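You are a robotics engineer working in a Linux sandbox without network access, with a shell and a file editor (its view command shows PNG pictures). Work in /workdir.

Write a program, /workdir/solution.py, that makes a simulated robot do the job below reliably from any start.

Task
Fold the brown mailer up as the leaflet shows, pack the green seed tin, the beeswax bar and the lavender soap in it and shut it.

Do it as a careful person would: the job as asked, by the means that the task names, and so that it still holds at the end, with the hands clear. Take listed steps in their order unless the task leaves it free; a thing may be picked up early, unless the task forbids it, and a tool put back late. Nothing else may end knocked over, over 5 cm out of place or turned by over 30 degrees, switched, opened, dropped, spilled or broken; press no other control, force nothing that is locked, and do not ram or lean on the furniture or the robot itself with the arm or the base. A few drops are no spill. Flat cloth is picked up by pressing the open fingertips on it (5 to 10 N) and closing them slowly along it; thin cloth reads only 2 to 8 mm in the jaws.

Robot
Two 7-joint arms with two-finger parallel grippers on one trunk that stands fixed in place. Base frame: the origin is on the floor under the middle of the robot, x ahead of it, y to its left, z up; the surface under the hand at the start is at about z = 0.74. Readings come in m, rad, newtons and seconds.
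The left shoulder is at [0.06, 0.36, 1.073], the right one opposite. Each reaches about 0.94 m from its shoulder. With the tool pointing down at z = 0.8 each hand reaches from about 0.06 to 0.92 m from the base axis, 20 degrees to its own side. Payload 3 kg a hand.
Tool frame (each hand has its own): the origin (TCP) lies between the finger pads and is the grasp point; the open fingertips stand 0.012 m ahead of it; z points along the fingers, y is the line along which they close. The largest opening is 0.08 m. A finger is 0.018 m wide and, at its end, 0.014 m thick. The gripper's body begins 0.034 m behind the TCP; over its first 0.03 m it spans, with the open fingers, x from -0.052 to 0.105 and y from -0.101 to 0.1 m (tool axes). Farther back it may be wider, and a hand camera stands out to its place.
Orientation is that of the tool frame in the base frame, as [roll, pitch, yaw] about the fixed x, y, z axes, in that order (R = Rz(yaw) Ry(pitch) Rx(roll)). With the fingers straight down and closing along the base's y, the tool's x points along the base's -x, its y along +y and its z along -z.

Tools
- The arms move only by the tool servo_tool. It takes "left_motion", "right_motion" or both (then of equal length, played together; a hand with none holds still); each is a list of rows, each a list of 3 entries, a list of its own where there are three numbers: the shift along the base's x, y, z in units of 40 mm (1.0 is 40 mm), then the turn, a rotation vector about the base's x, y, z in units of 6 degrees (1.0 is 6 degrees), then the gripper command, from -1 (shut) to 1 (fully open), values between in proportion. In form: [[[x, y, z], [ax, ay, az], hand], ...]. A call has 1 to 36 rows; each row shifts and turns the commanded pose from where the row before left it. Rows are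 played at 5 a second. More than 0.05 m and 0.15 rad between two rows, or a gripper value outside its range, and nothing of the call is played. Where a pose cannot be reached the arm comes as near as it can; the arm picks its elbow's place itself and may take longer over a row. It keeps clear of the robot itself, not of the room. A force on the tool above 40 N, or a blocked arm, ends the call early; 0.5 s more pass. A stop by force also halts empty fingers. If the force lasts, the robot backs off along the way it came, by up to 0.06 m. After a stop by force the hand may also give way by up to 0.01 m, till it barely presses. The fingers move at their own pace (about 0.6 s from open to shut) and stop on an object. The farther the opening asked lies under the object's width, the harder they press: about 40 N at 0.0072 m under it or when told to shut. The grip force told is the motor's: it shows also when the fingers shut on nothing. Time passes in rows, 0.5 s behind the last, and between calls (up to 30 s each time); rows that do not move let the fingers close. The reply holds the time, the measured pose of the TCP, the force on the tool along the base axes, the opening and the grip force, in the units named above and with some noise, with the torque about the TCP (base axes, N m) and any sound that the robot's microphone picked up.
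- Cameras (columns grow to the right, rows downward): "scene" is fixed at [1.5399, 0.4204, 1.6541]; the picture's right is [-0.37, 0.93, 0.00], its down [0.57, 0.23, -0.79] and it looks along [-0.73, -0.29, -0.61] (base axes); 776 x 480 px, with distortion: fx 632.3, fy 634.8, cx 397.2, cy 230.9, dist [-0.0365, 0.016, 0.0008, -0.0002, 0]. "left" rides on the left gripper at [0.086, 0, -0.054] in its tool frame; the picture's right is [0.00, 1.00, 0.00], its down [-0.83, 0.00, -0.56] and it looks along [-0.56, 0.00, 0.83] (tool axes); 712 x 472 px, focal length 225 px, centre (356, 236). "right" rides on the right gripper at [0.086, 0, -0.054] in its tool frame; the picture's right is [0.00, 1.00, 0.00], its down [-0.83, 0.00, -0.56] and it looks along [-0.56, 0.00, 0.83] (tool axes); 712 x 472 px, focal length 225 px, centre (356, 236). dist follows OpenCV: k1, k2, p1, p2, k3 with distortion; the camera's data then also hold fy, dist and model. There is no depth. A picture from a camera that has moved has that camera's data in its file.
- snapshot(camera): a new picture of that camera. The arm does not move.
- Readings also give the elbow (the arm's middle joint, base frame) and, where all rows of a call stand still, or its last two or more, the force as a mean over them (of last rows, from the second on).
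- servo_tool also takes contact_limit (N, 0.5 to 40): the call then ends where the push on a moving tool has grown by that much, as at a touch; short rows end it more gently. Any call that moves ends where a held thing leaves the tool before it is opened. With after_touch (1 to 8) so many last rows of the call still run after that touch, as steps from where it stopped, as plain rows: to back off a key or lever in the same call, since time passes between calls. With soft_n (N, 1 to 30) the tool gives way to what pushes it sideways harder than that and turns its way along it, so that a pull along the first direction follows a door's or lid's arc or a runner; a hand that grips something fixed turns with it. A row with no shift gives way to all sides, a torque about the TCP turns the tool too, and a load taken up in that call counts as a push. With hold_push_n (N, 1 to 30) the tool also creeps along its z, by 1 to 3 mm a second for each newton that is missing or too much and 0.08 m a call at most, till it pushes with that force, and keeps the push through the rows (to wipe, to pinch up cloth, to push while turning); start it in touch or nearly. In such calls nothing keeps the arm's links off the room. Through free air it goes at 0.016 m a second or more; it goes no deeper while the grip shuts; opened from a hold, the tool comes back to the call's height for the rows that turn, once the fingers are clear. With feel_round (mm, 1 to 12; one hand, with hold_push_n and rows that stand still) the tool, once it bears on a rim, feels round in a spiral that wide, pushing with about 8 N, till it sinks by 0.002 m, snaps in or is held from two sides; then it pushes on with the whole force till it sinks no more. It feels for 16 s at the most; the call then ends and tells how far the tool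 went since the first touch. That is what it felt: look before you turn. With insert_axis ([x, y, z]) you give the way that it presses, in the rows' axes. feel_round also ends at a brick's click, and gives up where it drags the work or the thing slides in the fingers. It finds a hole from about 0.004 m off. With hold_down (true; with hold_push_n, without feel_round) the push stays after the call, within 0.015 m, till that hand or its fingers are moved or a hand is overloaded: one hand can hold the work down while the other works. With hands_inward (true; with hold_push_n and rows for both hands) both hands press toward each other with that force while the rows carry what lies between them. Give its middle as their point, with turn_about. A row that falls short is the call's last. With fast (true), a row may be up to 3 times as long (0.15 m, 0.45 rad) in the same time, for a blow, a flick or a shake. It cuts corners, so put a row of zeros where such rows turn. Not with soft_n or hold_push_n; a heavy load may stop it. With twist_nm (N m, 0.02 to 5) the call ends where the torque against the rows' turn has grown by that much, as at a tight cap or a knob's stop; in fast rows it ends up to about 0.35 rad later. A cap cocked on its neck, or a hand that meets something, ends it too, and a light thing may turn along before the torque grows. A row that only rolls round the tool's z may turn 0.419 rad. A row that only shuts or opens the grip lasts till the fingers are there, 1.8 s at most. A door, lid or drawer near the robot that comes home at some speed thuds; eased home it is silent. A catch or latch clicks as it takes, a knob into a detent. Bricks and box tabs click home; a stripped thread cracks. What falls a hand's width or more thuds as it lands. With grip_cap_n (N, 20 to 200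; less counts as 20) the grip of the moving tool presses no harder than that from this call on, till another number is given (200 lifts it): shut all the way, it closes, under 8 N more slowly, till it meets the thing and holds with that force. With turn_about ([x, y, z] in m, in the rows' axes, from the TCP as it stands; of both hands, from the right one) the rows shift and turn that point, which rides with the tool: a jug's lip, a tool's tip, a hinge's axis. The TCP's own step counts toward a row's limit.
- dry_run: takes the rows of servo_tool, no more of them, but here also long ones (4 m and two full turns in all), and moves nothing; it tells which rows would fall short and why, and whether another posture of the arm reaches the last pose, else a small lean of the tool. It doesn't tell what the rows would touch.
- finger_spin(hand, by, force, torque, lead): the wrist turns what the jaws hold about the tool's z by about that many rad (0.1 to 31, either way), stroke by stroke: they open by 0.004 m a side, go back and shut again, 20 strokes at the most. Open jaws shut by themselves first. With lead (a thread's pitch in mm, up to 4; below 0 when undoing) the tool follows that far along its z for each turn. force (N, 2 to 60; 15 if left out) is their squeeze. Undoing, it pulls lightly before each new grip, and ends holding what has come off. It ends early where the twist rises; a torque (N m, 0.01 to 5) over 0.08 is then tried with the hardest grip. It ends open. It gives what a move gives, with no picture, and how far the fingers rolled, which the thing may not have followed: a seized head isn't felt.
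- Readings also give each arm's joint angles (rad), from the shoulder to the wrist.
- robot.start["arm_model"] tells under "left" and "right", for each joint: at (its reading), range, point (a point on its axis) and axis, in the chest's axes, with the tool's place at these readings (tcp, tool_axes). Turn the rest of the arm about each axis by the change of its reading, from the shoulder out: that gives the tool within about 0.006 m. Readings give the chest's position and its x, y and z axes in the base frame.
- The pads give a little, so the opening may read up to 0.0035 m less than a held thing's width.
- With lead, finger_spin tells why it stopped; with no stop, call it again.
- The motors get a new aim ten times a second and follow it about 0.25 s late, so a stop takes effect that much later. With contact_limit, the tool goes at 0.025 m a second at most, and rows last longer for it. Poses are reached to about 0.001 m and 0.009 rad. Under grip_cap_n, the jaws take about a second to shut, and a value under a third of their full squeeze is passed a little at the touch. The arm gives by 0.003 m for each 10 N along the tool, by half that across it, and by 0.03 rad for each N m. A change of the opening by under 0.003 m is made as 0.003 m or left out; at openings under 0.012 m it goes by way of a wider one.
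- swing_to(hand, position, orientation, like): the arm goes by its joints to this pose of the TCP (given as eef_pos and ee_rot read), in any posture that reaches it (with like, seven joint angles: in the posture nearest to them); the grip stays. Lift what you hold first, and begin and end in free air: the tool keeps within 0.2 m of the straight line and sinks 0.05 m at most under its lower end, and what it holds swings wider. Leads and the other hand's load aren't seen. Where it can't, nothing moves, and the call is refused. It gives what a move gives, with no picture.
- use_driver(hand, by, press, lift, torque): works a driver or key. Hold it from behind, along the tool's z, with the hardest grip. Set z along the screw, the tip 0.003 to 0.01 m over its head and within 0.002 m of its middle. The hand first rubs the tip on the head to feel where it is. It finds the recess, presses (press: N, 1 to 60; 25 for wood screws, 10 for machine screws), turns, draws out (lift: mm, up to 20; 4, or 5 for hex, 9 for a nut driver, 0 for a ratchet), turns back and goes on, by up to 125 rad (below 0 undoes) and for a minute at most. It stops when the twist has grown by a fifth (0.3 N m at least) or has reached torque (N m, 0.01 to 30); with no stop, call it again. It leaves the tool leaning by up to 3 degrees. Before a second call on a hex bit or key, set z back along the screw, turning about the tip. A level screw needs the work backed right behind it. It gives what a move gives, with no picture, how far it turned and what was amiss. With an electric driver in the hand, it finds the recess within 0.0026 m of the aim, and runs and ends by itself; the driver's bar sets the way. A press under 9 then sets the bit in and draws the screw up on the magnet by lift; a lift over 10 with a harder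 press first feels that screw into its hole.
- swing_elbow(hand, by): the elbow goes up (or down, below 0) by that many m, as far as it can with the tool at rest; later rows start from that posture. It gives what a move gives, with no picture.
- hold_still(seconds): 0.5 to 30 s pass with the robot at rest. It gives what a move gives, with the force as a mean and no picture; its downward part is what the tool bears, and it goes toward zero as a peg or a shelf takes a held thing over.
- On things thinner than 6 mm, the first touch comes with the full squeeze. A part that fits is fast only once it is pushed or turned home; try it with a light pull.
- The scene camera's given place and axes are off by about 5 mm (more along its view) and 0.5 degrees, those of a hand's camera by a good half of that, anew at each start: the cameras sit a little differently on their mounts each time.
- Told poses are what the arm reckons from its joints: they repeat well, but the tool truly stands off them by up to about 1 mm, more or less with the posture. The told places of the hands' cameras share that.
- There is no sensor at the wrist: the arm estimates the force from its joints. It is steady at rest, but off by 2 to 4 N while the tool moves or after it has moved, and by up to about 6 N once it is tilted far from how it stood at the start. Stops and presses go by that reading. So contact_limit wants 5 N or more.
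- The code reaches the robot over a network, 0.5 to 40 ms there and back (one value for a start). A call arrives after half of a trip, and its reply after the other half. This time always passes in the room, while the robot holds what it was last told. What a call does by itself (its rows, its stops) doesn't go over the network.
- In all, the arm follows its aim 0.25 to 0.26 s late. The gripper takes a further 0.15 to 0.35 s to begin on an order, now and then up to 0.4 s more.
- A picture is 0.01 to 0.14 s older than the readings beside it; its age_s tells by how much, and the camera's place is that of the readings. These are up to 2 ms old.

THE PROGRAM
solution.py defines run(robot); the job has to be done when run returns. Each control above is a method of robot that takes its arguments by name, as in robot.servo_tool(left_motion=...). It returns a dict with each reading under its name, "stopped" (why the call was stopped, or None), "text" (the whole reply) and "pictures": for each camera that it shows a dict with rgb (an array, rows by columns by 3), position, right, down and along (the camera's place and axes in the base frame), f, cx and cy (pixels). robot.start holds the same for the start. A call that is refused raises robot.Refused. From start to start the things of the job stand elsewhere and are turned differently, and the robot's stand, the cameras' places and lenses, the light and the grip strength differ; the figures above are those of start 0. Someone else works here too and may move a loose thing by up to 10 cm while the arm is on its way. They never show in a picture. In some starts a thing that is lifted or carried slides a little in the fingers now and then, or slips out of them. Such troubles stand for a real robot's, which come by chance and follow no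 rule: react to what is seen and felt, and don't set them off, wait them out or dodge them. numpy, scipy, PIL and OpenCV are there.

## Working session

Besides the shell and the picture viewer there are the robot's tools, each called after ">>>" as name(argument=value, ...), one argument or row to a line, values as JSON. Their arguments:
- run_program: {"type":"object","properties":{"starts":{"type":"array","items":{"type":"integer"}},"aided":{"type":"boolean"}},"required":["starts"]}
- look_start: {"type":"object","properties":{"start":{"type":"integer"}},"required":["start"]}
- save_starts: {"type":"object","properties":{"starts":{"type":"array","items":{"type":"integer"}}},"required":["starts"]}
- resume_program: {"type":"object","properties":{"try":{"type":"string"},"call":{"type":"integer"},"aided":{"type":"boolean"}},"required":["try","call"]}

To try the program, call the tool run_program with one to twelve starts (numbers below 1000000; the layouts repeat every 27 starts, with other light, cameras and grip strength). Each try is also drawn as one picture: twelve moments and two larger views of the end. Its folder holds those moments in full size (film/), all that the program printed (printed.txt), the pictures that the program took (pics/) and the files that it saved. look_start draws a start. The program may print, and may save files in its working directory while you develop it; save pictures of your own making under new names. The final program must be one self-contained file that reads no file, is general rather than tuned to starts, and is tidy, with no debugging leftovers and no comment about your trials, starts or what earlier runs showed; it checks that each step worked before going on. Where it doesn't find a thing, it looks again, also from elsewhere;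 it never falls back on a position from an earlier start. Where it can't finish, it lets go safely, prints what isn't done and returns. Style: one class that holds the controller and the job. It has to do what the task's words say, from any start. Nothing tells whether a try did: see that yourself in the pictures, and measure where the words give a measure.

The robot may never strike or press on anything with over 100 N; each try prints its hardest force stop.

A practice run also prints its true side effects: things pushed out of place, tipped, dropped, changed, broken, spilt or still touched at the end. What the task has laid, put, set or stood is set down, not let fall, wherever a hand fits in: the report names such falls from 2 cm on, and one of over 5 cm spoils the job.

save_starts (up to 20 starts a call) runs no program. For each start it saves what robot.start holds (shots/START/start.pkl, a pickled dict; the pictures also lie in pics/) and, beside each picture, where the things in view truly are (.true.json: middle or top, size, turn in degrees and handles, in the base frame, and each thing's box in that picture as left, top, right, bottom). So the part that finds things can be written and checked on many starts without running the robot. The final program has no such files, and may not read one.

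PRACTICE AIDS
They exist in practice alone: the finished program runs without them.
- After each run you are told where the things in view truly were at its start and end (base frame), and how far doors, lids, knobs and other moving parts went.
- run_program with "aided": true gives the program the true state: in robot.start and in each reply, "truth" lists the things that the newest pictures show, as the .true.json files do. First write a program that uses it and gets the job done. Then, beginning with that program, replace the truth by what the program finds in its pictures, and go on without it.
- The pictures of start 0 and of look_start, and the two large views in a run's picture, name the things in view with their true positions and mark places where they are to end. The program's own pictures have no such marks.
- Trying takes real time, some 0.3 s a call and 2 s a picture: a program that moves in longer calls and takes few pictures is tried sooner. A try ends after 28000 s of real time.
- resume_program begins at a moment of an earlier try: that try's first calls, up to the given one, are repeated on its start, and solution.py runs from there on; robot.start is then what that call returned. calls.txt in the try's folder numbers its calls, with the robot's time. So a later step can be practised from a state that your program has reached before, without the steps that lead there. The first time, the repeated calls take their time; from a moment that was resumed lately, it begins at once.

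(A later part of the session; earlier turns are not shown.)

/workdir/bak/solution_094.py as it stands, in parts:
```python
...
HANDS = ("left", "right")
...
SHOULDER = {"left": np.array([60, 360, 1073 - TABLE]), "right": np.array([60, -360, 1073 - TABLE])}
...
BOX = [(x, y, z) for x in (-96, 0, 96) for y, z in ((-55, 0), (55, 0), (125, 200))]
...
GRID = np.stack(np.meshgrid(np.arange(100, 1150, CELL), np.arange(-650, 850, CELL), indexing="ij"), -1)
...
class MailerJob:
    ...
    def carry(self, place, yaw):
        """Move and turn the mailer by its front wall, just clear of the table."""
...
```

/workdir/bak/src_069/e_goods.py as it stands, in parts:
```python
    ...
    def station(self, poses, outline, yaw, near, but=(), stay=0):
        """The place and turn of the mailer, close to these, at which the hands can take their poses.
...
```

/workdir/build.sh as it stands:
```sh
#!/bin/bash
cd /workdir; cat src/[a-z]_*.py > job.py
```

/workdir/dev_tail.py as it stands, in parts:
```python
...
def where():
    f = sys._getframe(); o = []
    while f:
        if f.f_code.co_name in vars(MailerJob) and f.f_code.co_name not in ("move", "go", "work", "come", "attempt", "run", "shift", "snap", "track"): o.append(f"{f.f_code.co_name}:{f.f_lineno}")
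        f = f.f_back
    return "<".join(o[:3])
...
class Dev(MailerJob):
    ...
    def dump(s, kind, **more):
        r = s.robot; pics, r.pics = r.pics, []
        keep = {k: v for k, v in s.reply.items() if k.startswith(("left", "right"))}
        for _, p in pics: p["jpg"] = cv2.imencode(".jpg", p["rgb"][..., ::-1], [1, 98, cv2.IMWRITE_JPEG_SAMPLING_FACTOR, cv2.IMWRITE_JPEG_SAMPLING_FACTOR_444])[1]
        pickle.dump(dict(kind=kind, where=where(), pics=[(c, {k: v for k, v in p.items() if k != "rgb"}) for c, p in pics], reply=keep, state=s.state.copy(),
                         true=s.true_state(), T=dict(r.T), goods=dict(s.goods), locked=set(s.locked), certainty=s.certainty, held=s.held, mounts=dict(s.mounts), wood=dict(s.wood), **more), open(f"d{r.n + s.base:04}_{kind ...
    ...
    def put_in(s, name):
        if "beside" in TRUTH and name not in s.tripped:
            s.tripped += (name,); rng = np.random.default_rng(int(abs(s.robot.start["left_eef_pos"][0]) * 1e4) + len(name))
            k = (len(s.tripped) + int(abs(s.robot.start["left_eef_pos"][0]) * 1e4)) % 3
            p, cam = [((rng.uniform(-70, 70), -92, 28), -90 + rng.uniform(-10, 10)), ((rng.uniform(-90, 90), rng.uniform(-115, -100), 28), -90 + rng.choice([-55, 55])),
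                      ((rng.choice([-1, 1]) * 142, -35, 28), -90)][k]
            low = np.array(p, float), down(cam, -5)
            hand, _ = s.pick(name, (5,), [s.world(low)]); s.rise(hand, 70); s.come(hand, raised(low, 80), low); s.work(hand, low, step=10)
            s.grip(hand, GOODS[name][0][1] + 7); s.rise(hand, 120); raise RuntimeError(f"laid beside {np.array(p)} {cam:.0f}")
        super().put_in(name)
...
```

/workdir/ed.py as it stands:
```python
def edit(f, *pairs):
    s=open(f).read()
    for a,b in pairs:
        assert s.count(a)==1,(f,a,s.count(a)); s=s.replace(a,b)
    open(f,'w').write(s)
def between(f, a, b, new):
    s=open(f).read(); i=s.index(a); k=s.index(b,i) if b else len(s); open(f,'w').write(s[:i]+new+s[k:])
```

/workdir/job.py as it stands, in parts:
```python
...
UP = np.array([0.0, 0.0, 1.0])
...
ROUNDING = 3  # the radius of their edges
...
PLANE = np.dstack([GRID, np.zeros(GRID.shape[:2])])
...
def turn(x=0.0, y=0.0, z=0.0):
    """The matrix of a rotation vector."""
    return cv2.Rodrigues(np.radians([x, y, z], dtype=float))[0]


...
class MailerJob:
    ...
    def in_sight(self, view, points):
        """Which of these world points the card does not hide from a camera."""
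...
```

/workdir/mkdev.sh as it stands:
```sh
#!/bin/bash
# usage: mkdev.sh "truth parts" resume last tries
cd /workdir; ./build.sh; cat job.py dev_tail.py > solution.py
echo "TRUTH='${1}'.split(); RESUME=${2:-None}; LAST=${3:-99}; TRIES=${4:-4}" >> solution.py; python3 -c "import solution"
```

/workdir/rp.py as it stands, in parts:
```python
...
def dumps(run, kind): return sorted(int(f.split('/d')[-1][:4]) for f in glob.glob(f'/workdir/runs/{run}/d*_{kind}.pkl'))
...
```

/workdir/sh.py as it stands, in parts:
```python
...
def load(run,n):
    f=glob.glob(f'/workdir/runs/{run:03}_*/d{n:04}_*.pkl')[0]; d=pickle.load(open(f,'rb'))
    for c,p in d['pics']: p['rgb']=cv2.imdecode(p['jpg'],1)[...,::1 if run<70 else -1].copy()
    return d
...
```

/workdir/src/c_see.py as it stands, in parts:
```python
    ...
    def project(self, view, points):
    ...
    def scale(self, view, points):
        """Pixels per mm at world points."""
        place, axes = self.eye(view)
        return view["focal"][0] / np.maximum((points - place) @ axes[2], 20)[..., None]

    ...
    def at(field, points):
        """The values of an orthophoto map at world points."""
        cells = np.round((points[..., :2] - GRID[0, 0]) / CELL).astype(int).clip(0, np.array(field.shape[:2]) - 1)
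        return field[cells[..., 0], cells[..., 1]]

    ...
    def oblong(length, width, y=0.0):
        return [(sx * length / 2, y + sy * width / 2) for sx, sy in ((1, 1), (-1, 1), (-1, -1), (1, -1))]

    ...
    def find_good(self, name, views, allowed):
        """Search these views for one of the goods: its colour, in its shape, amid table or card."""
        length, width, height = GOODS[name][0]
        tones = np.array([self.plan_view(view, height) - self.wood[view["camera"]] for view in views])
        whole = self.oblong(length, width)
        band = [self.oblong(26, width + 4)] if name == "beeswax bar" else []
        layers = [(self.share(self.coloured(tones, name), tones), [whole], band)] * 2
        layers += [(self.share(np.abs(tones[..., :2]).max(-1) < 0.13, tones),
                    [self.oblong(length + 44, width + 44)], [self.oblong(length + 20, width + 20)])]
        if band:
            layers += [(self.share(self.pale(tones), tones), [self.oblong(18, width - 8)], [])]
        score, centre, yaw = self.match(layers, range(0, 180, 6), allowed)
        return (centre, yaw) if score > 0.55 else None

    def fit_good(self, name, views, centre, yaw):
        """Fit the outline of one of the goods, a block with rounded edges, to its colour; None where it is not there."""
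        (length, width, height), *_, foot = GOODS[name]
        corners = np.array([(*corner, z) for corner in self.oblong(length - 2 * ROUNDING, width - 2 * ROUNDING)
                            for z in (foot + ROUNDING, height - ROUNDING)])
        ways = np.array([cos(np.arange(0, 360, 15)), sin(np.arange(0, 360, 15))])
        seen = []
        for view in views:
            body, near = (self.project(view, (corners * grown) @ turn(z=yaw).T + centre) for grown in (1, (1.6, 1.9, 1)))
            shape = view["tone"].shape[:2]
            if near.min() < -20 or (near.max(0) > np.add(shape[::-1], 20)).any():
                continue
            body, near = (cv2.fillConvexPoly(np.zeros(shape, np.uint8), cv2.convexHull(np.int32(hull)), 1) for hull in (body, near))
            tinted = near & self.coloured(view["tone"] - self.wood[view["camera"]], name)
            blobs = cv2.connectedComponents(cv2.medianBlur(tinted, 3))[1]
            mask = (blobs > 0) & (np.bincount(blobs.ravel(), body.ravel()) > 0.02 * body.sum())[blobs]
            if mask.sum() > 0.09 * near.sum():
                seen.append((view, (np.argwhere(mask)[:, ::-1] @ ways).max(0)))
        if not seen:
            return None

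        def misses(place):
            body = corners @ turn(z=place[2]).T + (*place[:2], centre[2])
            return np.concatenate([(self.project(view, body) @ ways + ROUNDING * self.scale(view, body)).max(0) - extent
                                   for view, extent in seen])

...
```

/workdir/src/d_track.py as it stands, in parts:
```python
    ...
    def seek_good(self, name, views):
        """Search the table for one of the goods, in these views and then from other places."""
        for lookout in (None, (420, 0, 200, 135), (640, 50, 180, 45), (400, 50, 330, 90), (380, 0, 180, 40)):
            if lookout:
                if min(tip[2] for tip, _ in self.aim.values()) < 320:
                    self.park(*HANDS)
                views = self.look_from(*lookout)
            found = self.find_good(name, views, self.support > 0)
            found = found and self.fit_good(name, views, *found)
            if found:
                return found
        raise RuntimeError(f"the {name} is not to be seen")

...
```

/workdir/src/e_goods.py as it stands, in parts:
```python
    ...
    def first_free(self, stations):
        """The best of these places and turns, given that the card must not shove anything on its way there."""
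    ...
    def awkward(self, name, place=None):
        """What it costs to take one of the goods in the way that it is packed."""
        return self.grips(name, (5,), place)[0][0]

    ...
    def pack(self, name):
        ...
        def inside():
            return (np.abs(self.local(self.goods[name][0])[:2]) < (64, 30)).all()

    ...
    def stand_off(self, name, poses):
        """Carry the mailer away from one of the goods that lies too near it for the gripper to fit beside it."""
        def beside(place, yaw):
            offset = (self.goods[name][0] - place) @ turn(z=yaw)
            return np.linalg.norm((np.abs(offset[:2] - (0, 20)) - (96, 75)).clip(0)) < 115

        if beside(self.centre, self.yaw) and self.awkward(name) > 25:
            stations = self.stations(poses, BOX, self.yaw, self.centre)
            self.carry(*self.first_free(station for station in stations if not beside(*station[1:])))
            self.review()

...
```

```bash
cd /workdir; for d in runs/097*; do echo $d; grep -h -E "TROUBLE|STAND_OFF|FAILED|REFUSED" $d/log.txt | cut -c1-170; ls $d | grep noway; done
```

```text
runs/097_start132
TROUBLE RuntimeError('laid beside [-26.5 -92.   28. ] -90') put_in:2027<pack:1159
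STAND_OFF green seed tin awkward 2->2 from [598.2  98.4 -98.6] by [0. 0. 0.]
TROUBLE RuntimeError('could not take hold of the green seed tin') pick:1072<put_in:1184<put_in:2028<pack:1159
STAND_OFF green seed tin awkward 2->2 from [598.5  98.3 -98.6] by [0. 0. 0.]
TROUBLE RuntimeError('could not take hold of the green seed tin') pick:1072<put_in:1184<put_in:2028<pack:1159
STAND_OFF green seed tin awkward 2->2 from [598.3  98.2 -98.6] by [0. 0. 0.]
TROUBLE RuntimeError('could not take hold of the green seed tin') pick:1072<put_in:1184<put_in:2028<pack:1159
STAND_OFF green seed tin awkward 2->2 from [598.1  98.4 -98.7] by [0. 0. 0.]
TROUBLE RuntimeError('could not take hold of the green seed tin') pick:1072<put_in:1184<put_in:2028<pack:1159
STAND_OFF green seed tin awkward 2->2 from [598.2  98.4 -98.5] by [0. 0. 0.]
TROUBLE RuntimeError('could not take hold of the green seed tin') pick:1072<put_in:1184<put_in:2028<pack:1159
STAND_OFF green seed tin awkward 2->2 from [598.2  98.5 -98.6] by [0. 0. 0.]
TROUBLE RuntimeError('could not take hold of the green seed tin') pick:1072<put_in:1184<put_in:2028<pack:1159
STAND_OFF green seed tin awkward 2->2 from [598.2  98.3 -98.6] by [0. 0. 0.]
TROUBLE RuntimeError('could not take hold of the green seed tin') pick:1072<put_in:1184<put_in:2028<pack:1159
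== FAILED packing the green seed tin tries 8 real 464s
runs/097_start133
TROUBLE RuntimeError('the beeswax bar slipped out of the jaws') still_held:1077<clear_table:1112
TROUBLE RuntimeError('laid beside [-45.2 -92.   28. ] -84') put_in:2027<pack:1159
STAND_OFF green seed tin awkward 2->2 from [509.4 308.2 -99.5] by [0. 0. 0.]
TROUBLE RuntimeError('could not take hold of the green seed tin') pick:1072<put_in:1184<put_in:2028<pack:1159
STAND_OFF green seed tin awkward 2->2 from [508.9 308.2 -99.6] by [0. 0. 0.]
TROUBLE RuntimeError('could not take hold of the green seed tin') pick:1072<put_in:1184<put_in:2028<pack:1159
STAND_OFF green seed tin awkward 2->2 from [509.4 308.2 -99.5] by [0. 0. 0.]
TROUBLE RuntimeError('could not take hold of the green seed tin') pick:1072<put_in:1184<put_in:2028<pack:1159
STAND_OFF green seed tin awkward 2->2 from [509.2 308.3 -99.6] by [0. 0. 0.]
TROUBLE RuntimeError('could not take hold of the green seed tin') pick:1072<put_in:1184<put_in:2028<pack:1159
STAND_OFF green seed tin awkward 2->2 from [509.2 308.2 -99.6] by [0. 0. 0.]
TROUBLE RuntimeError('could not take hold of the green seed tin') pick:1072<put_in:1184<put_in:2028<pack:1159
STAND_OFF green seed tin awkward 2->2 from [509.2 308.3 -99.6] by [0. 0. 0.]
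TROUBLE RuntimeError('could not take hold of the green seed tin') pick:1072<put_in:1184<put_in:2028<pack:1159
STAND_OFF green seed tin awkward 2->2 from [509.2 308.2 -99.6] by [0. 0. 0.]
TROUBLE RuntimeError('could not take hold of the green seed tin') pick:1072<put_in:1184<put_in:2028<pack:1159
== FAILED packing the green seed tin tries 8 real 785s
runs/097_start139
TROUBLE RuntimeError('laid beside [-16.9 -92.   28. ] -100') put_in:2027<pack:1159
STAND_OFF green seed tin awkward 15->15 from [669.2  92.3 -90.2] by [0. 0. 0.]
TROUBLE RuntimeError('could not take hold of the green seed tin') pick:1072<put_in:1184<put_in:2028<pack:1159
STAND_OFF green seed tin awkward 12->12 from [669.4  92.4 -90.3] by [0. 0. 0.]
TROUBLE RuntimeError('could not take hold of the green seed tin') pick:1072<put_in:1184<put_in:2028<pack:1159
STAND_OFF green seed tin awkward 11->11 from [669.3  92.4 -90.2] by [0. 0. 0.]
TROUBLE RuntimeError('could not take hold of the green seed tin') pick:1072<put_in:1184<put_in:2028<pack:1159
STAND_OFF green seed tin awkward 13->13 from [669.3  92.2 -90.2] by [0. 0. 0.]
TROUBLE RuntimeError('could not take hold of the green seed tin') pick:1072<put_in:1184<put_in:2028<pack:1159
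STAND_OFF green seed tin awkward 12->12 from [669.1  92.3 -90.2] by [0. 0. 0.]
TROUBLE RuntimeError('could not take hold of the green seed tin') pick:1072<put_in:1184<put_in:2028<pack:1159
STAND_OFF green seed tin awkward 16->16 from [669.1  92.4 -90.2] by [0. 0. 0.]
TROUBLE RuntimeError('could not take hold of the green seed tin') pick:1072<put_in:1184<put_in:2028<pack:1159
STAND_OFF green seed tin awkward 17->17 from [669.3  92.7 -90.2] by [0. 0. 0.]
TROUBLE RuntimeError('could not take hold of the green seed tin') pick:1072<put_in:1184<put_in:2028<pack:1159
== FAILED packing the green seed tin tries 8 real 750s
runs/097_start140
TROUBLE RuntimeError('stopped in row 29 (right hand): the held thing left the tool; the commanded pose is now the measured one') crease_back:1525
TROUBLE RuntimeError('the jaws missed the card') take_hold:1293<crease_back:1519
220 REFUSED swing_to it found no way there; nothing moved travel:528<travel:2033<park:563
TROUBLE RuntimeError('the card clings to the right hand') let_go:484<crease_back:1530
TROUBLE RuntimeError('stopped in row 1 (right hand): the force on the tool passed its limit at 40 N (the readings are from after the stop); the commanded pose is now the 
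TROUBLE RuntimeError('laid beside [142 -35  28] -90') put_in:2027<pack:1159
STAND_OFF green seed tin awkward 1924->1924 from [611.6  74.6 -91.4] by [0. 0. 0.]
TROUBLE RuntimeError('no free way for the right hand') travel:541<travel:2033<travel:545<travel:2033<pick:1057<put_in:1184<put_in:2028<pack:1159
STAND_OFF green seed tin awkward 1924->1924 from [611.5  74.8 -91.4] by [0. 0. 0.]
TROUBLE RuntimeError('no free way for the right hand') travel:541<travel:2033<travel:545<travel:2033<pick:1057<put_in:1184<put_in:2028<pack:1159
STAND_OFF green seed tin awkward 1924->1924 from [611.4  74.4 -91.4] by [0. 0. 0.]
TROUBLE RuntimeError('no free way for the right hand') travel:541<travel:2033<travel:545<travel:2033<pick:1057<put_in:1184<put_in:2028<pack:1159
STAND_OFF green seed tin awkward 1924->1924 from [611.5  74.6 -91.4] by [0. 0. 0.]
TROUBLE RuntimeError('no free way for the right hand') travel:541<travel:2033<travel:545<travel:2033<pick:1057<put_in:1184<put_in:2028<pack:1159
STAND_OFF green seed tin awkward 1924->1924 from [611.6  74.7 -91.4] by [0. 0. 0.]
TROUBLE RuntimeError('no free way for the right hand') travel:541<travel:2033<travel:545<travel:2033<pick:1057<put_in:1184<put_in:2028<pack:1159
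STAND_OFF green seed tin awkward 1924->1924 from [611.3  74.6 -91.4] by [0. 0. 0.]
TROUBLE RuntimeError('no free way for the right hand') travel:541<travel:2033<travel:545<travel:2033<pick:1057<put_in:1184<put_in:2028<pack:1159
STAND_OFF green seed tin awkward 1924->1924 from [611.4  74.7 -91.4] by [0. 0. 0.]
TROUBLE RuntimeError('no free way for the right hand') travel:541<travel:2033<travel:545<travel:2033<pick:1057<put_in:1184<put_in:2028<pack:1159
== FAILED packing the green seed tin tries 8 real 115s
noway676.pkl
noway684.pkl
noway692.pkl
noway700.pkl
noway708.pkl
noway716.pkl
noway724.pkl
runs/097_start203
TROUBLE RuntimeError('laid beside [ 47.8 -92.   28. ] -98') put_in:2027<pack:1159
STAND_OFF green seed tin awkward 26->2 from [608.9  44.3 -89.9] by [ 83.7 -12.8  -0. ]
TROUBLE RuntimeError('laid beside [  -1.  -112.1   28. ] -35') put_in:2027<pack:1159
STAND_OFF beeswax bar awkward 46->2 from [692.7  31.3 -89.9] by [ 60.2 -47.3   0.2]
TROUBLE RuntimeError('laid beside [-142  -35   28] -90') put_in:2027<pack:1159
STAND_OFF lavender soap awkward 57->2 from [753.2 -16.  -89.6] by [-46.8 -71.8   0. ]
runs/097_start211
TROUBLE RuntimeError('laid beside [-142  -35   28] -90') put_in:2027<pack:1159
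STAND_OFF green seed tin awkward 4408->4408 from [624.7  48.1 -84.7] by [0. 0. 0.]
TROUBLE RuntimeError('no free way for the right hand') travel:541<travel:2033<travel:545<travel:2033<pick:1057<put_in:1184<put_in:2028<pack:1159
STAND_OFF green seed tin awkward 4408->4408 from [624.7  48.1 -84.7] by [0. 0. 0.]
TROUBLE RuntimeError('no free way for the right hand') travel:541<travel:2033<travel:545<travel:2033<pick:1057<put_in:1184<put_in:2028<pack:1159
STAND_OFF green seed tin awkward 4408->4408 from [624.7  48.2 -84.7] by [0. 0. 0.]
TROUBLE RuntimeError('no free way for the right hand') travel:541<travel:2033<travel:545<travel:2033<pick:1057<put_in:1184<put_in:2028<pack:1159
STAND_OFF green seed tin awkward 4408->4408 from [624.6  48.2 -84.7] by [0. 0. 0.]
TROUBLE RuntimeError('no free way for the right hand') travel:541<travel:2033<travel:545<travel:2033<pick:1057<put_in:1184<put_in:2028<pack:1159
STAND_OFF green seed tin awkward 4408->4408 from [624.6  48.2 -84.7] by [0. 0. 0.]
TROUBLE RuntimeError('no free way for the right hand') travel:541<travel:2033<travel:545<travel:2033<pick:1057<put_in:1184<put_in:2028<pack:1159
STAND_OFF green seed tin awkward 4408->4408 from [624.5  48.2 -84.7] by [0. 0. 0.]
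TROUBLE RuntimeError('no free way for the right hand') travel:541<travel:2033<travel:545<travel:2033<pick:1057<put_in:1184<put_in:2028<pack:1159
STAND_OFF green seed tin awkward 4408->4408 from [624.6  48.2 -84.7] by [0. 0. 0.]
TROUBLE RuntimeError('no free way for the right hand') travel:541<travel:2033<travel:545<travel:2033<pick:1057<put_in:1184<put_in:2028<pack:1159
== FAILED packing the green seed tin tries 8 real 112s
noway509.pkl
noway517.pkl
noway525.pkl
noway533.pkl
noway541.pkl
noway549.pkl
noway557.pkl
```

```bash
cd /workdir
for s in 132 139; do grep -n -A14 -m1 "STAND_OFF" runs/097_start$s/log.txt | cut -c1-200; done; grep -A12 -m1 "laid beside" runs/097_start140/log.txt | grep -E "SEEK|LOOK" | cut -c1-200;  grep -A16 -m1 "laid beside" runs/097_start211/log.txt | grep -E "SEEK|LOOK" | cut -c1-200
```

```text
457:STAND_OFF green seed tin awkward 2->2 from [598.2  98.4 -98.6] by [0. 0. 0.]
458-  499 893s travel:528<travel:2033<park:563 r [455.9 -10.  315.4] e F[-0.6  2.3  1.5] g0.0  
459-  500 896s travel:528<travel:2033<pick:1057 l [-24.3 -92.4 136.5] e F[-1.2 -1.1  0.1] g0.0  
460-  501 898s travel:535<travel:2033<pick:1057 l [-25.3 -93.   76.9] e[-0.4 -0.1  0.2] F[-0.8 -2.9  0.8] g65.5  
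461-  504 SEEK green seed tin [498.5 137.2   0. ] -6 ERR [-11.5   1.2   0. ] 1 t0
462-  504 GOOD green seed tin [498.5 137.2   0. ] -6 moved 12.3 ERR [-11.5   1.2   0. ] 1 t0
463-  505 900s pick:1060<put_in:1184<put_in:2028 l [ -23.5 -105.    30.6] e[-0.1 -0.2 -0.1] F[-0.6 -1.6  1.7] g65.5  
464-  508 SEEK green seed tin [509.9 136.    0. ] -7 ERR [-0.1  0.   0. ] 0 t0
465-  508 GOOD green seed tin [509.9 136.    0. ] -7 moved 11.9 ERR [-0.1  0.   0. ] 0 t0
466-  509 901s rise:449<pick:1070<put_in:1184 l [ -23.4 -104.8  100.5] e[ 0.   0.1 -0.2] F[-0.8 -2.   0.2] g65.5  
467-  512 SEEK green seed tin [504.  136.9   0. ] -5 ERR [-6.   0.9  0. ] 2 t0
468-  512 GOOD green seed tin [504.  136.9   0. ] -5 moved 6.7 ERR [-6.   0.9  0. ] 2 t0
469-  513 903s travel:528<travel:2033<pick:1057 l [-23.7 -99.4  77. ] e F[-0.6 -0.9  0.8] g65.5  
470-  516 SEEK green seed tin [498.3 137.4   0. ] -5 ERR [-11.7   1.4   0. ] 2 t0
471-  516 GOOD green seed tin [498.3 137.4   0. ] -5 moved 5.8 ERR [-11.7   1.4   0. ] 2 t0
496:STAND_OFF green seed tin awkward 15->15 from [669.2  92.3 -90.2] by [0. 0. 0.]
497-  556 975s travel:528<travel:2033<park:563 r [ 444.8 -148.1  315.1] e F[ 1.7  0.5 -1.4] g0.0  
498-  557 977s travel:528<travel:2033<pick:1057 l [-16.4 -91.6 136.9] e F[-0.1  0.5  0.5] g0.0  
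499-  558 979s travel:535<travel:2033<pick:1057 l [-16.3 -92.2  76.6] e[-0.1 -0.4 -0.2] F[1.1 0.5 0.9] g65.1  
500-  561 SEEK green seed tin [574.9 108.9   0. ] 171 ERR [-3.1  0.9  0. ] 1 t0
501-  561 GOOD green seed tin [574.9 108.9   0. ] 171 moved 3.3 ERR [-3.1  0.9  0. ] 1 t0
502-  562 981s pick:1060<put_in:1184<put_in:2028 l [-15.7 -94.9  30.7] e[ 0.6 -0.1 -0. ] F[0.2 0.4 0. ] g65.1  
503-  566 983s travel:525<travel:2033<park:563 l [-15.6 -95.6 130.8] e[ 0.7 -0.8  0.1] F[ 0.7  0.9 -1. ] g65.1  
504-  567 986s travel:528<travel:2033<park:563 l [-200.  -149.5  315.1] e F[ 2.  -0.1  1.2] g65.1  
505-  568 987s travel:528<travel:2033<park:563 r [ 200.9 -148.5  314.8] e F[ 0.3 -0.7  0.6] g0.0  
506-  569 988s look_from:952<seek_good:961<seek_good:1990 l [-106.9 -249.8  329.2] e[-0.  -0.3 -0.8] F[0.8 0.2 0.5] g65.1 | r [ 293.7 -247.7  330.1] e[0.6 0.5 0.1] F[ 2.2  1.  -1.1] g0.0  
507-  572 SEEK green seed tin [577.  108.7   0. ] -9 ERR [-1.   0.7  0. ] 1 t0
508-  572 GOOD green seed tin [577.  108.7   0. ] 171 moved 351.1 ERR [-1.   0.7  0. ] 1 t0
509-  573 990s rise:449<pick:1070<put_in:1184 l [-106.4 -250.6  399.5] e[ 0.4 -1.  -0.5] F[0.1 0.3 0. ] g65.1  
510-  574 GOOD green seed tin [577.6 109.2   0. ] 171 moved 0.9 ERR [-0.4  1.2  0. ] 1 t0
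  671 LOOK review:941<recover:1876<recover:2038 1s [261, 261] moved [ 0.7  2.  -0.4]  ERR [-0.8 -0.  -0.1] 
  674 SEEK green seed tin [ 994.9 -493.7    0. ] -6 ERR [ 417.9 -424.7    0. ] -3 t0
  504 LOOK review:941<recover:1876<recover:2038 1s [259, 259] moved [ 3.8 -9.   1.9]  ERR [ 0.3 -0.1  0.2] 
  507 SEEK green seed tin [1067.6 -536.6    0. ] -3 ERR [ 494.6 -728.6  736. ] -5 t0
```

```bash
cd /workdir; cat > /tmp/v.py <<'E'
import pickle,glob,cv2,numpy as np
ims=[]
for f in ("runs/097_start132/d0504_seek.pkl","runs/097_start140/d0674_seek.pkl"):
    D=pickle.load(open(f,"rb"))
    ims.append(np.hstack([cv2.putText(cv2.resize(cv2.imdecode(p["jpg"],1),(480,310)),c,(5,18),0,0.6,(0,255,255),2) for c,p in D["pics"][:3]]))
cv2.imwrite("/tmp/v.png",np.vstack(ims))
E
python3 /tmp/v.py; cat rp.py | head -30; ls runs/*/d*_seek.pkl | wc -l; ls runs/09*/d*_good.pkl | wc -l; ls runs/*/survey.pkl | wc -l; nproc
```

```text
"""replay helpers: at('071_start4', n) -> job with the state of dump n, views"""
import pickle, glob, sys, types, time, os
os.environ.setdefault('OMP_NUM_THREADS','1'); os.environ.setdefault('OPENBLAS_NUM_THREADS','1')
from job import *
import job
np.set_printoptions(precision=1, suppress=True, linewidth=200)
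SH = dict(zip(CREASES, "fw bw lid tk rfe rbe ro rt ri rw lfe lbe lo lt li lw".split()))
def fmt(e, lim=3.5): return f"{e[0]:5.1f} {e[1]:5.1f} {e[2]:5.1f} " + " ".join(f"{SH[k]}={v:.0f}" for k, v in zip(CREASES, e[3:]) if abs(v) > lim)
def dumps(run, kind): return sorted(int(f.split('/d')[-1][:4]) for f in glob.glob(f'/workdir/runs/{run}/d*_{kind}.pkl'))
_steps = {}
def at(run, n, kind='*', cls=MailerJob, robot=None):
    d = f'/workdir/runs/{run}'
    if run not in _steps: _steps[run] = ([pickle.load(open(f, 'rb')) for f in sorted(glob.glob(d + '/step*.pkl'))], pickle.load(open(f'/workdir/shots/{int(run.split("start")[1]) % 27}/start.pkl', 'rb')))
    steps, st = _steps[run]
    j = cls(robot(st) if robot else types.SimpleNamespace(start=st, Refused=KeyError))
    import copy
    vars(j).update(copy.deepcopy(([s for s in steps if s[2] <= n] or steps)[-1][0]))
    u = j.dump = pickle.load(open(sorted(glob.glob(f'{d}/d{n:04}_{kind}.pkl'))[0], 'rb')); j.reply = u['reply']
    for k in ('state', 'goods', 'locked', 'certainty', 'held', 'mounts', 'wood'): setattr(j, k, u[k])
    j.aim = {h: j.pose(h) for h in HANDS}; j.gap = {h: j.opening(h) for h in HANDS}
    for c, p in u['pics']: p['rgb'] = cv2.imdecode(p['jpg'], 1)[..., ::-1]
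    j.pics = u['pics'][-3:]; j.views = [j.view(c, p) for c, p in j.pics]
    return j
def crop(j, v, rgb, states, size=400, pts=None):
    keep = j.state.copy(); P = []
    for st, col in states:
        j.state = st.copy(); p, _, b = j.rims(); P.append((j.project(v, p[j.in_sight(v, b)]), col))
    j.state = keep
    al = np.vstack([p for p, _ in P] + ([pts] if pts is not None else [])).clip(0, np.array(rgb.shape[1::-1]) - 1); lo, hi = al.min(0) - 20, al.max(0) + 20; c, h = (lo + hi) / 2, (hi - lo).max() / 2; k = size / 2 / h
    im = cv2.warpAffine(np.ascontiguousarray(rgb[..., ::-1]), np.array([[k, 0, size / 2 - k * c[0]], [0, k, size / 2 - k * c[1]]]), (size, size), flags=cv2.INTER_CUBIC)
244
853
113
2
```

View /tmp/v.png

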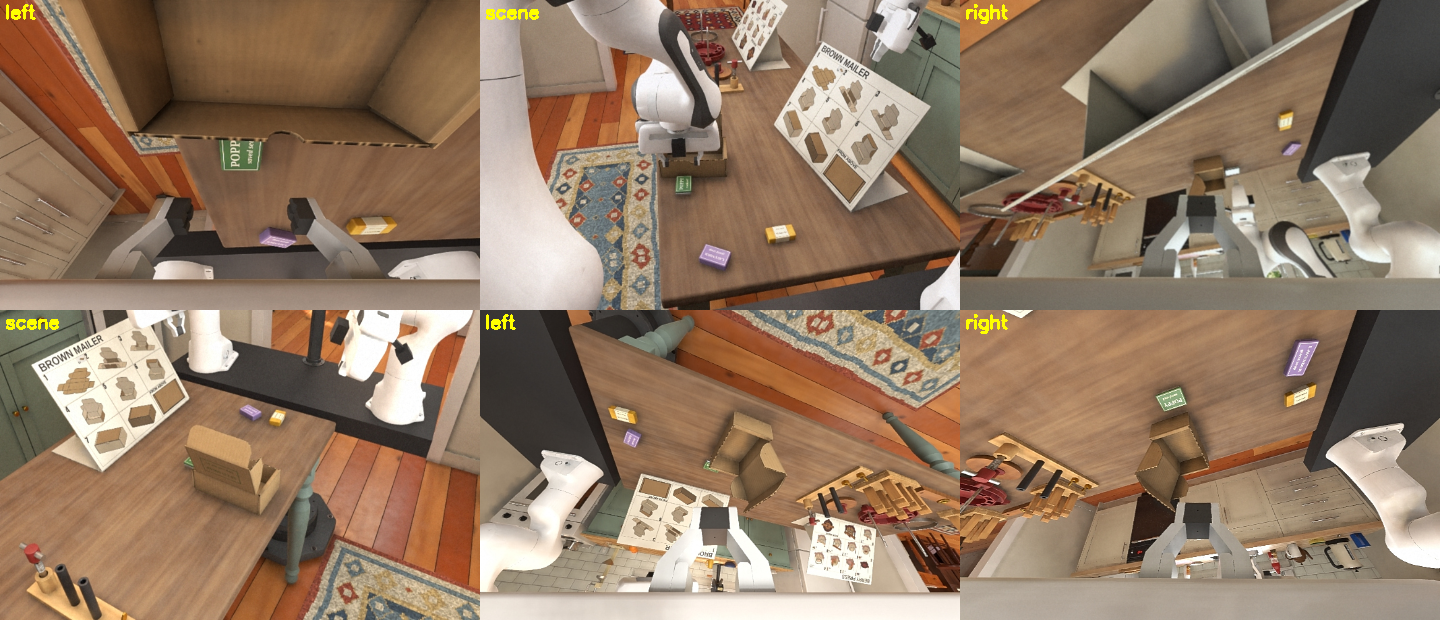

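```bash
cd /workdir; cat > /tmp/e5.py <<'E'
from ed import edit
edit("src/c_see.py", ("""        whole = self.oblong(length, width)
""", """        for view, tone in zip(views, tones):
            tone[allowed] = np.where(self.in_sight(view, PLANE[allowed] + height * UP)[:, None], tone[allowed], np.nan)
        whole = self.oblong(length, width)
"""),
("""        seen = []
        for view in views:
            body, near = (self.project(view, (corners * grown) @ turn(z=yaw).T + centre) for grown in (1, (1.6, 1.9, 1)))
            shape = view["tone"].shape[:2]
            if near.min() < -20 or (near.max(0) > np.add(shape[::-1], 20)).any():
""", """        seen = []
        for view in views:
            body, near = (self.project(view, (corners * grown) @ turn(z=yaw).T + centre) for grown in (1, (1.6, 1.9, 1)))
            shown = ways[:, self.in_sight(view, corners @ turn(z=yaw).T + centre + UP)[(body @ ways).argmax(0)]]
            shape = view["tone"].shape[:2]
            if shown.shape[1] < 8 or near.min() < -20 or (near.max(0) > np.add(shape[::-1], 20)).any():
"""),
("seen.append((view, (np.argwhere(mask)[:, ::-1] @ ways).max(0)))", "seen.append((view, shown, (np.argwhere(mask)[:, ::-1] @ shown).max(0)))"),
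("""(self.project(view, body) @ ways + ROUNDING * self.scale(view, body)).max(0) - extent
                                   for view, extent in seen])""", """(self.project(view, body) @ shown + ROUNDING * self.scale(view, body)).max(0) - extent
                                   for view, shown, extent in seen])"""))
E
PYTHONPATH=.:$PYTHONPATH python3 /tmp/e5.py; ./build.sh; cat > t11.py <<'E'
from rp import *
cv2.setNumThreads(1)
class J(MailerJob):
    def match(s,*a):
        s.best=super().match(*a); return s.best
out=[]
runs=sorted(d.split('/')[-1] for d in glob.glob('runs/09[37]_start*'))[int(sys.argv[1])::2]
for run in runs:
    L=dumps(run,'look'); todo=[(n,'seek') for n in dumps(run,'seek')[:5]]
    L=[n for n in L if 'review' in pickle.load(open(f'runs/{run}/d{n:04}_look.pkl','rb'))['where']]
    todo+=[(n,'look') for n in L[:17:3]]
    for n,kind in todo:
        j=at(run,n,kind,J); T=j.dump['T']
        if kind=='look': j.state=j.dump['true']
        for name in ([j.dump['name']] if kind=='seek' else j.goods):
            if name not in T or T[name]['centre'][2]<0.7 or T[name]['centre'][2]>0.76: continue
            c=np.array([*T[name]['centre'][:2],0])*1000; d=np.linalg.norm(PLANE-c,axis=2)
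            j.find_good(name,j.views,d<130); t=j.best
            j.find_good(name,j.views,(d>90)&(j.support>0)); f=j.best
            fit=j.fit_good(name,j.views,*t[1:])
            out.append((run,n,kind,name,t[0],np.linalg.norm(t[1]-c),np.linalg.norm(fit[0]-c) if fit else 99,f[0],f[1][:2],j.at(j.support,f[1])))
pickle.dump(out,open(f'/tmp/t11_{sys.argv[1]}.pkl','wb'))
E
(python3 t11.py 0 & python3 t11.py 1; wait) 2>&1 | tail; cat > /tmp/r11.py <<'E'
import pickle,numpy as np
o=sum((pickle.load(open(f'/tmp/t11_{i}.pkl','rb')) for i in (0,1)),[])
for name in sorted({r[3] for r in o}):
    R=[r for r in o if r[3]==name]
    print(name,len(R),'true',np.percentile([r[4] for r in R],[0,3,10,50]).round(2),'false',np.percentile([r[7] for r in R],[50,90,97,100]).round(2),'err',np.percentile([r[6] for r in R],[50,90,97,100]).round(1))
for r in sorted(o,key=lambda r:r[4]-r[7])[:8]+sorted(o,key=lambda r:-r[7])[:6]+sorted(o,key=lambda r:-r[6])[:4]: print(*r[:4],*[np.round(x,2) for x in r[4:]])
E
python3 /tmp/r11.py
```

```text
beeswax bar 99 true [0.68 0.69 0.74 0.84] false [0.54 0.57 0.58 0.59] err [1.  1.8 4.3 5.3]
green seed tin 112 true [0.6  0.67 0.84 0.91] false [0.47 0.75 0.77 0.78] err [1.1 2.2 3.  3.8]
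lavender soap 100 true [0.76 0.8  0.87 0.92] false [0.33 0.33 0.33 0.33] err [0.9 1.9 2.2 9.1]
097_start140 674 seek green seed tin 0.86 3.16 1.08 0.75 [1004. -482.] 4.0
093_start211 270 look green seed tin 0.89 5.0 1.24 0.78 [1072. -530.] 4.0
097_start133 258 look beeswax bar 0.69 16.28 1.9 0.57 [1036.  298.] 54.36
097_start133 481 look beeswax bar 0.69 16.28 2.16 0.56 [1036.  298.] 54.36
097_start211 165 look green seed tin 0.9 6.4 0.49 0.77 [1084. -530.] 4.0
097_start211 393 look green seed tin 0.9 6.4 0.14 0.76 [1076. -526.] 8.0
097_start211 478 look green seed tin 0.91 6.4 0.62 0.77 [1076. -526.] 8.0
093_start211 193 look green seed tin 0.91 5.0 0.82 0.77 [1076. -530.] 4.0
093_start211 270 look green seed tin 0.89 5.0 1.24 0.78 [1072. -530.] 4.0
097_start140 645 look green seed tin 0.93 6.4 2.18 0.77 [1000. -482.] 4.0
097_start211 478 look green seed tin 0.91 6.4 0.62 0.77 [1076. -526.] 8.0
097_start211 165 look green seed tin 0.9 6.4 0.49 0.77 [1084. -530.] 4.0
093_start211 193 look green seed tin 0.91 5.0 0.82 0.77 [1076. -530.] 4.0
097_start211 243 look green seed tin 0.91 6.4 0.86 0.76 [1084. -526.] 8.0
093_start201 31 look lavender soap 0.83 29.41 9.14 0.33 [588. 302.] 52.0
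093_start209 48 look beeswax bar 0.8 19.31 5.34 0.53 [1036.   94.] 92.79
093_start209 245 look beeswax bar 0.83 15.65 5.16 0.53 [1036.   94.] 92.79
093_start209 476 look beeswax bar 0.83 15.65 4.5 0.53 [1036.   94.] 92.79
```

```bash
cd /workdir; cat > /tmp/e6.py <<'E'
from ed import edit
edit("src/d_track.py", ('''        """Search the table for one of the goods, in these views and then from other places."""
''', '''        """Search the table, as far as the hands reach, for one of the goods: in these views and then from other places."""
        reach = np.min([np.linalg.norm(GRID - SHOULDER[hand][:2], axis=2) for hand in HANDS], 0)
'''), ("found = self.find_good(name, views, self.support > 0)", "found = self.find_good(name, views, (self.support > 0) & (reach < 925))"))
edit("src/e_goods.py", ('''        """Carry the mailer away from one of the goods that lies too near it for the gripper to fit beside it."""
        def beside(place, yaw):
            offset = (self.goods[name][0] - place) @ turn(z=yaw)
            return np.linalg.norm((np.abs(offset[:2] - (0, 20)) - (96, 75)).clip(0)) < 115

        if beside(self.centre, self.yaw) and self.awkward(name) > 25:
            stations = self.stations(poses, BOX, self.yaw, self.centre)
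            self.carry(*self.first_free(station for station in stations if not beside(*station[1:])))
''', '''        """Carry the mailer away from one of the goods where its walls would be in the way of the gripper or its camera."""
        def distance(place, yaw):
            offset = (self.goods[name][0] - place) @ turn(z=yaw)
            return np.linalg.norm((np.abs(offset[:2] - (0, 20)) - (96, 75)).clip(0))

        if distance(self.centre, self.yaw) < 105:
            stations = self.stations(poses, BOX, self.yaw, self.centre)
            self.carry(*self.first_free(station for station in stations if distance(*station[1:]) > 118))
'''), ("< (64, 30)).all()", "< (75, 40)).all()"))
edit("dev_tail.py", ("((rng.choice([-1, 1]) * 142, -35, 28), -90)", "((-142 if s.at(s.support, s.centre + turn(z=s.yaw) @ (-142, -35, 0)) > 40 else 142, -35, 28), -90)"))
edit("t11.py", ("(d>90)&(j.support>0)", "(d>90)&(j.support>0)&(np.min([np.linalg.norm(GRID - SHOULDER[hand][:2], axis=2) for hand in HANDS], 0)<925)"))
E
PYTHONPATH=.:$PYTHONPATH python3 /tmp/e6.py; ./build.sh; (python3 t11.py 0 & python3 t11.py 1; wait) 2>&1 | tail -5; python3 /tmp/r11.py | sed -n '1,5p;12,15p'
cat > t12.py <<'E'
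from rp import *
import importlib.util
sp=importlib.util.spec_from_file_location('old','bak/solution_094.py'); old=importlib.util.module_from_spec(sp); sp.loader.exec_module(old)
E=[]
for run in sorted(d.split('/')[-1] for d in glob.glob('runs/093_start*')+glob.glob('runs/097_start203')):
    for n in dumps(run,'good'):
        j=at(run,n,'good'); u=j.dump; name=u['name']
        if len(j.views)!=1 or name not in u['T']: continue
        c=np.array(u['T'][name]['centre'][:2])*1000
        r=[f(j,name,j.views,*u['was'][name]) for f in (old.MailerJob.fit_good,MailerJob.fit_good)]
        e=[np.linalg.norm(x[0][:2]-c) if x else 99 for x in r]; E.append((*e,'put_in' in u['where'].split('<')[1]))
        if e[1]>e[0]+1.5: print(run,n,name,u['where'],np.array(e))
E=np.array(E)
for k in (0,1): print(k,(E[:,2]==k).sum(),np.percentile(E[E[:,2]==k,:2],[50,90,99,100],axis=0).T)
E
python3 t12.py | tail -20
```

```text
beeswax bar 99 true [0.68 0.69 0.74 0.84] false [0.49 0.52 0.54 0.56] err [1.  1.8 4.3 5.3]
green seed tin 112 true [0.6  0.67 0.84 0.91] false [0.42 0.63 0.68 0.71] err [1.1 2.2 3.  3.8]
lavender soap 100 true [0.76 0.8  0.87 0.92] false [0.33 0.33 0.33 0.33] err [0.9 1.9 2.2 9.1]
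093_start201 454 look beeswax bar 0.68 3.61 1.57 0.53 [656. 682.] 118.36
097_start140 674 seek green seed tin 0.86 3.16 1.08 0.71 [ 628. -430.] 16.0
097_start140 558 look green seed tin 0.93 6.4 2.59 0.71 [ 624. -426.] 20.0
097_start140 674 seek green seed tin 0.86 3.16 1.08 0.71 [ 628. -430.] 16.0
097_start140 645 look green seed tin 0.93 6.4 2.18 0.69 [ 628. -430.] 16.0
093_start205 288 look green seed tin 0.9 5.0 0.3 0.68 [ 984. -378.] 4.0
0 299 [[1.2 2.  3.4 3.9]
 [1.2 2.  3.4 3.9]]
1 39 [[2.4 4.4 5.7 5.9]
 [2.4 4.4 5.7 5.9]]
```

```bash
cd /workdir
./mkdev.sh "beside" None 99 8; awk 'length>132' job.py | head
```

```text
(no output)
```

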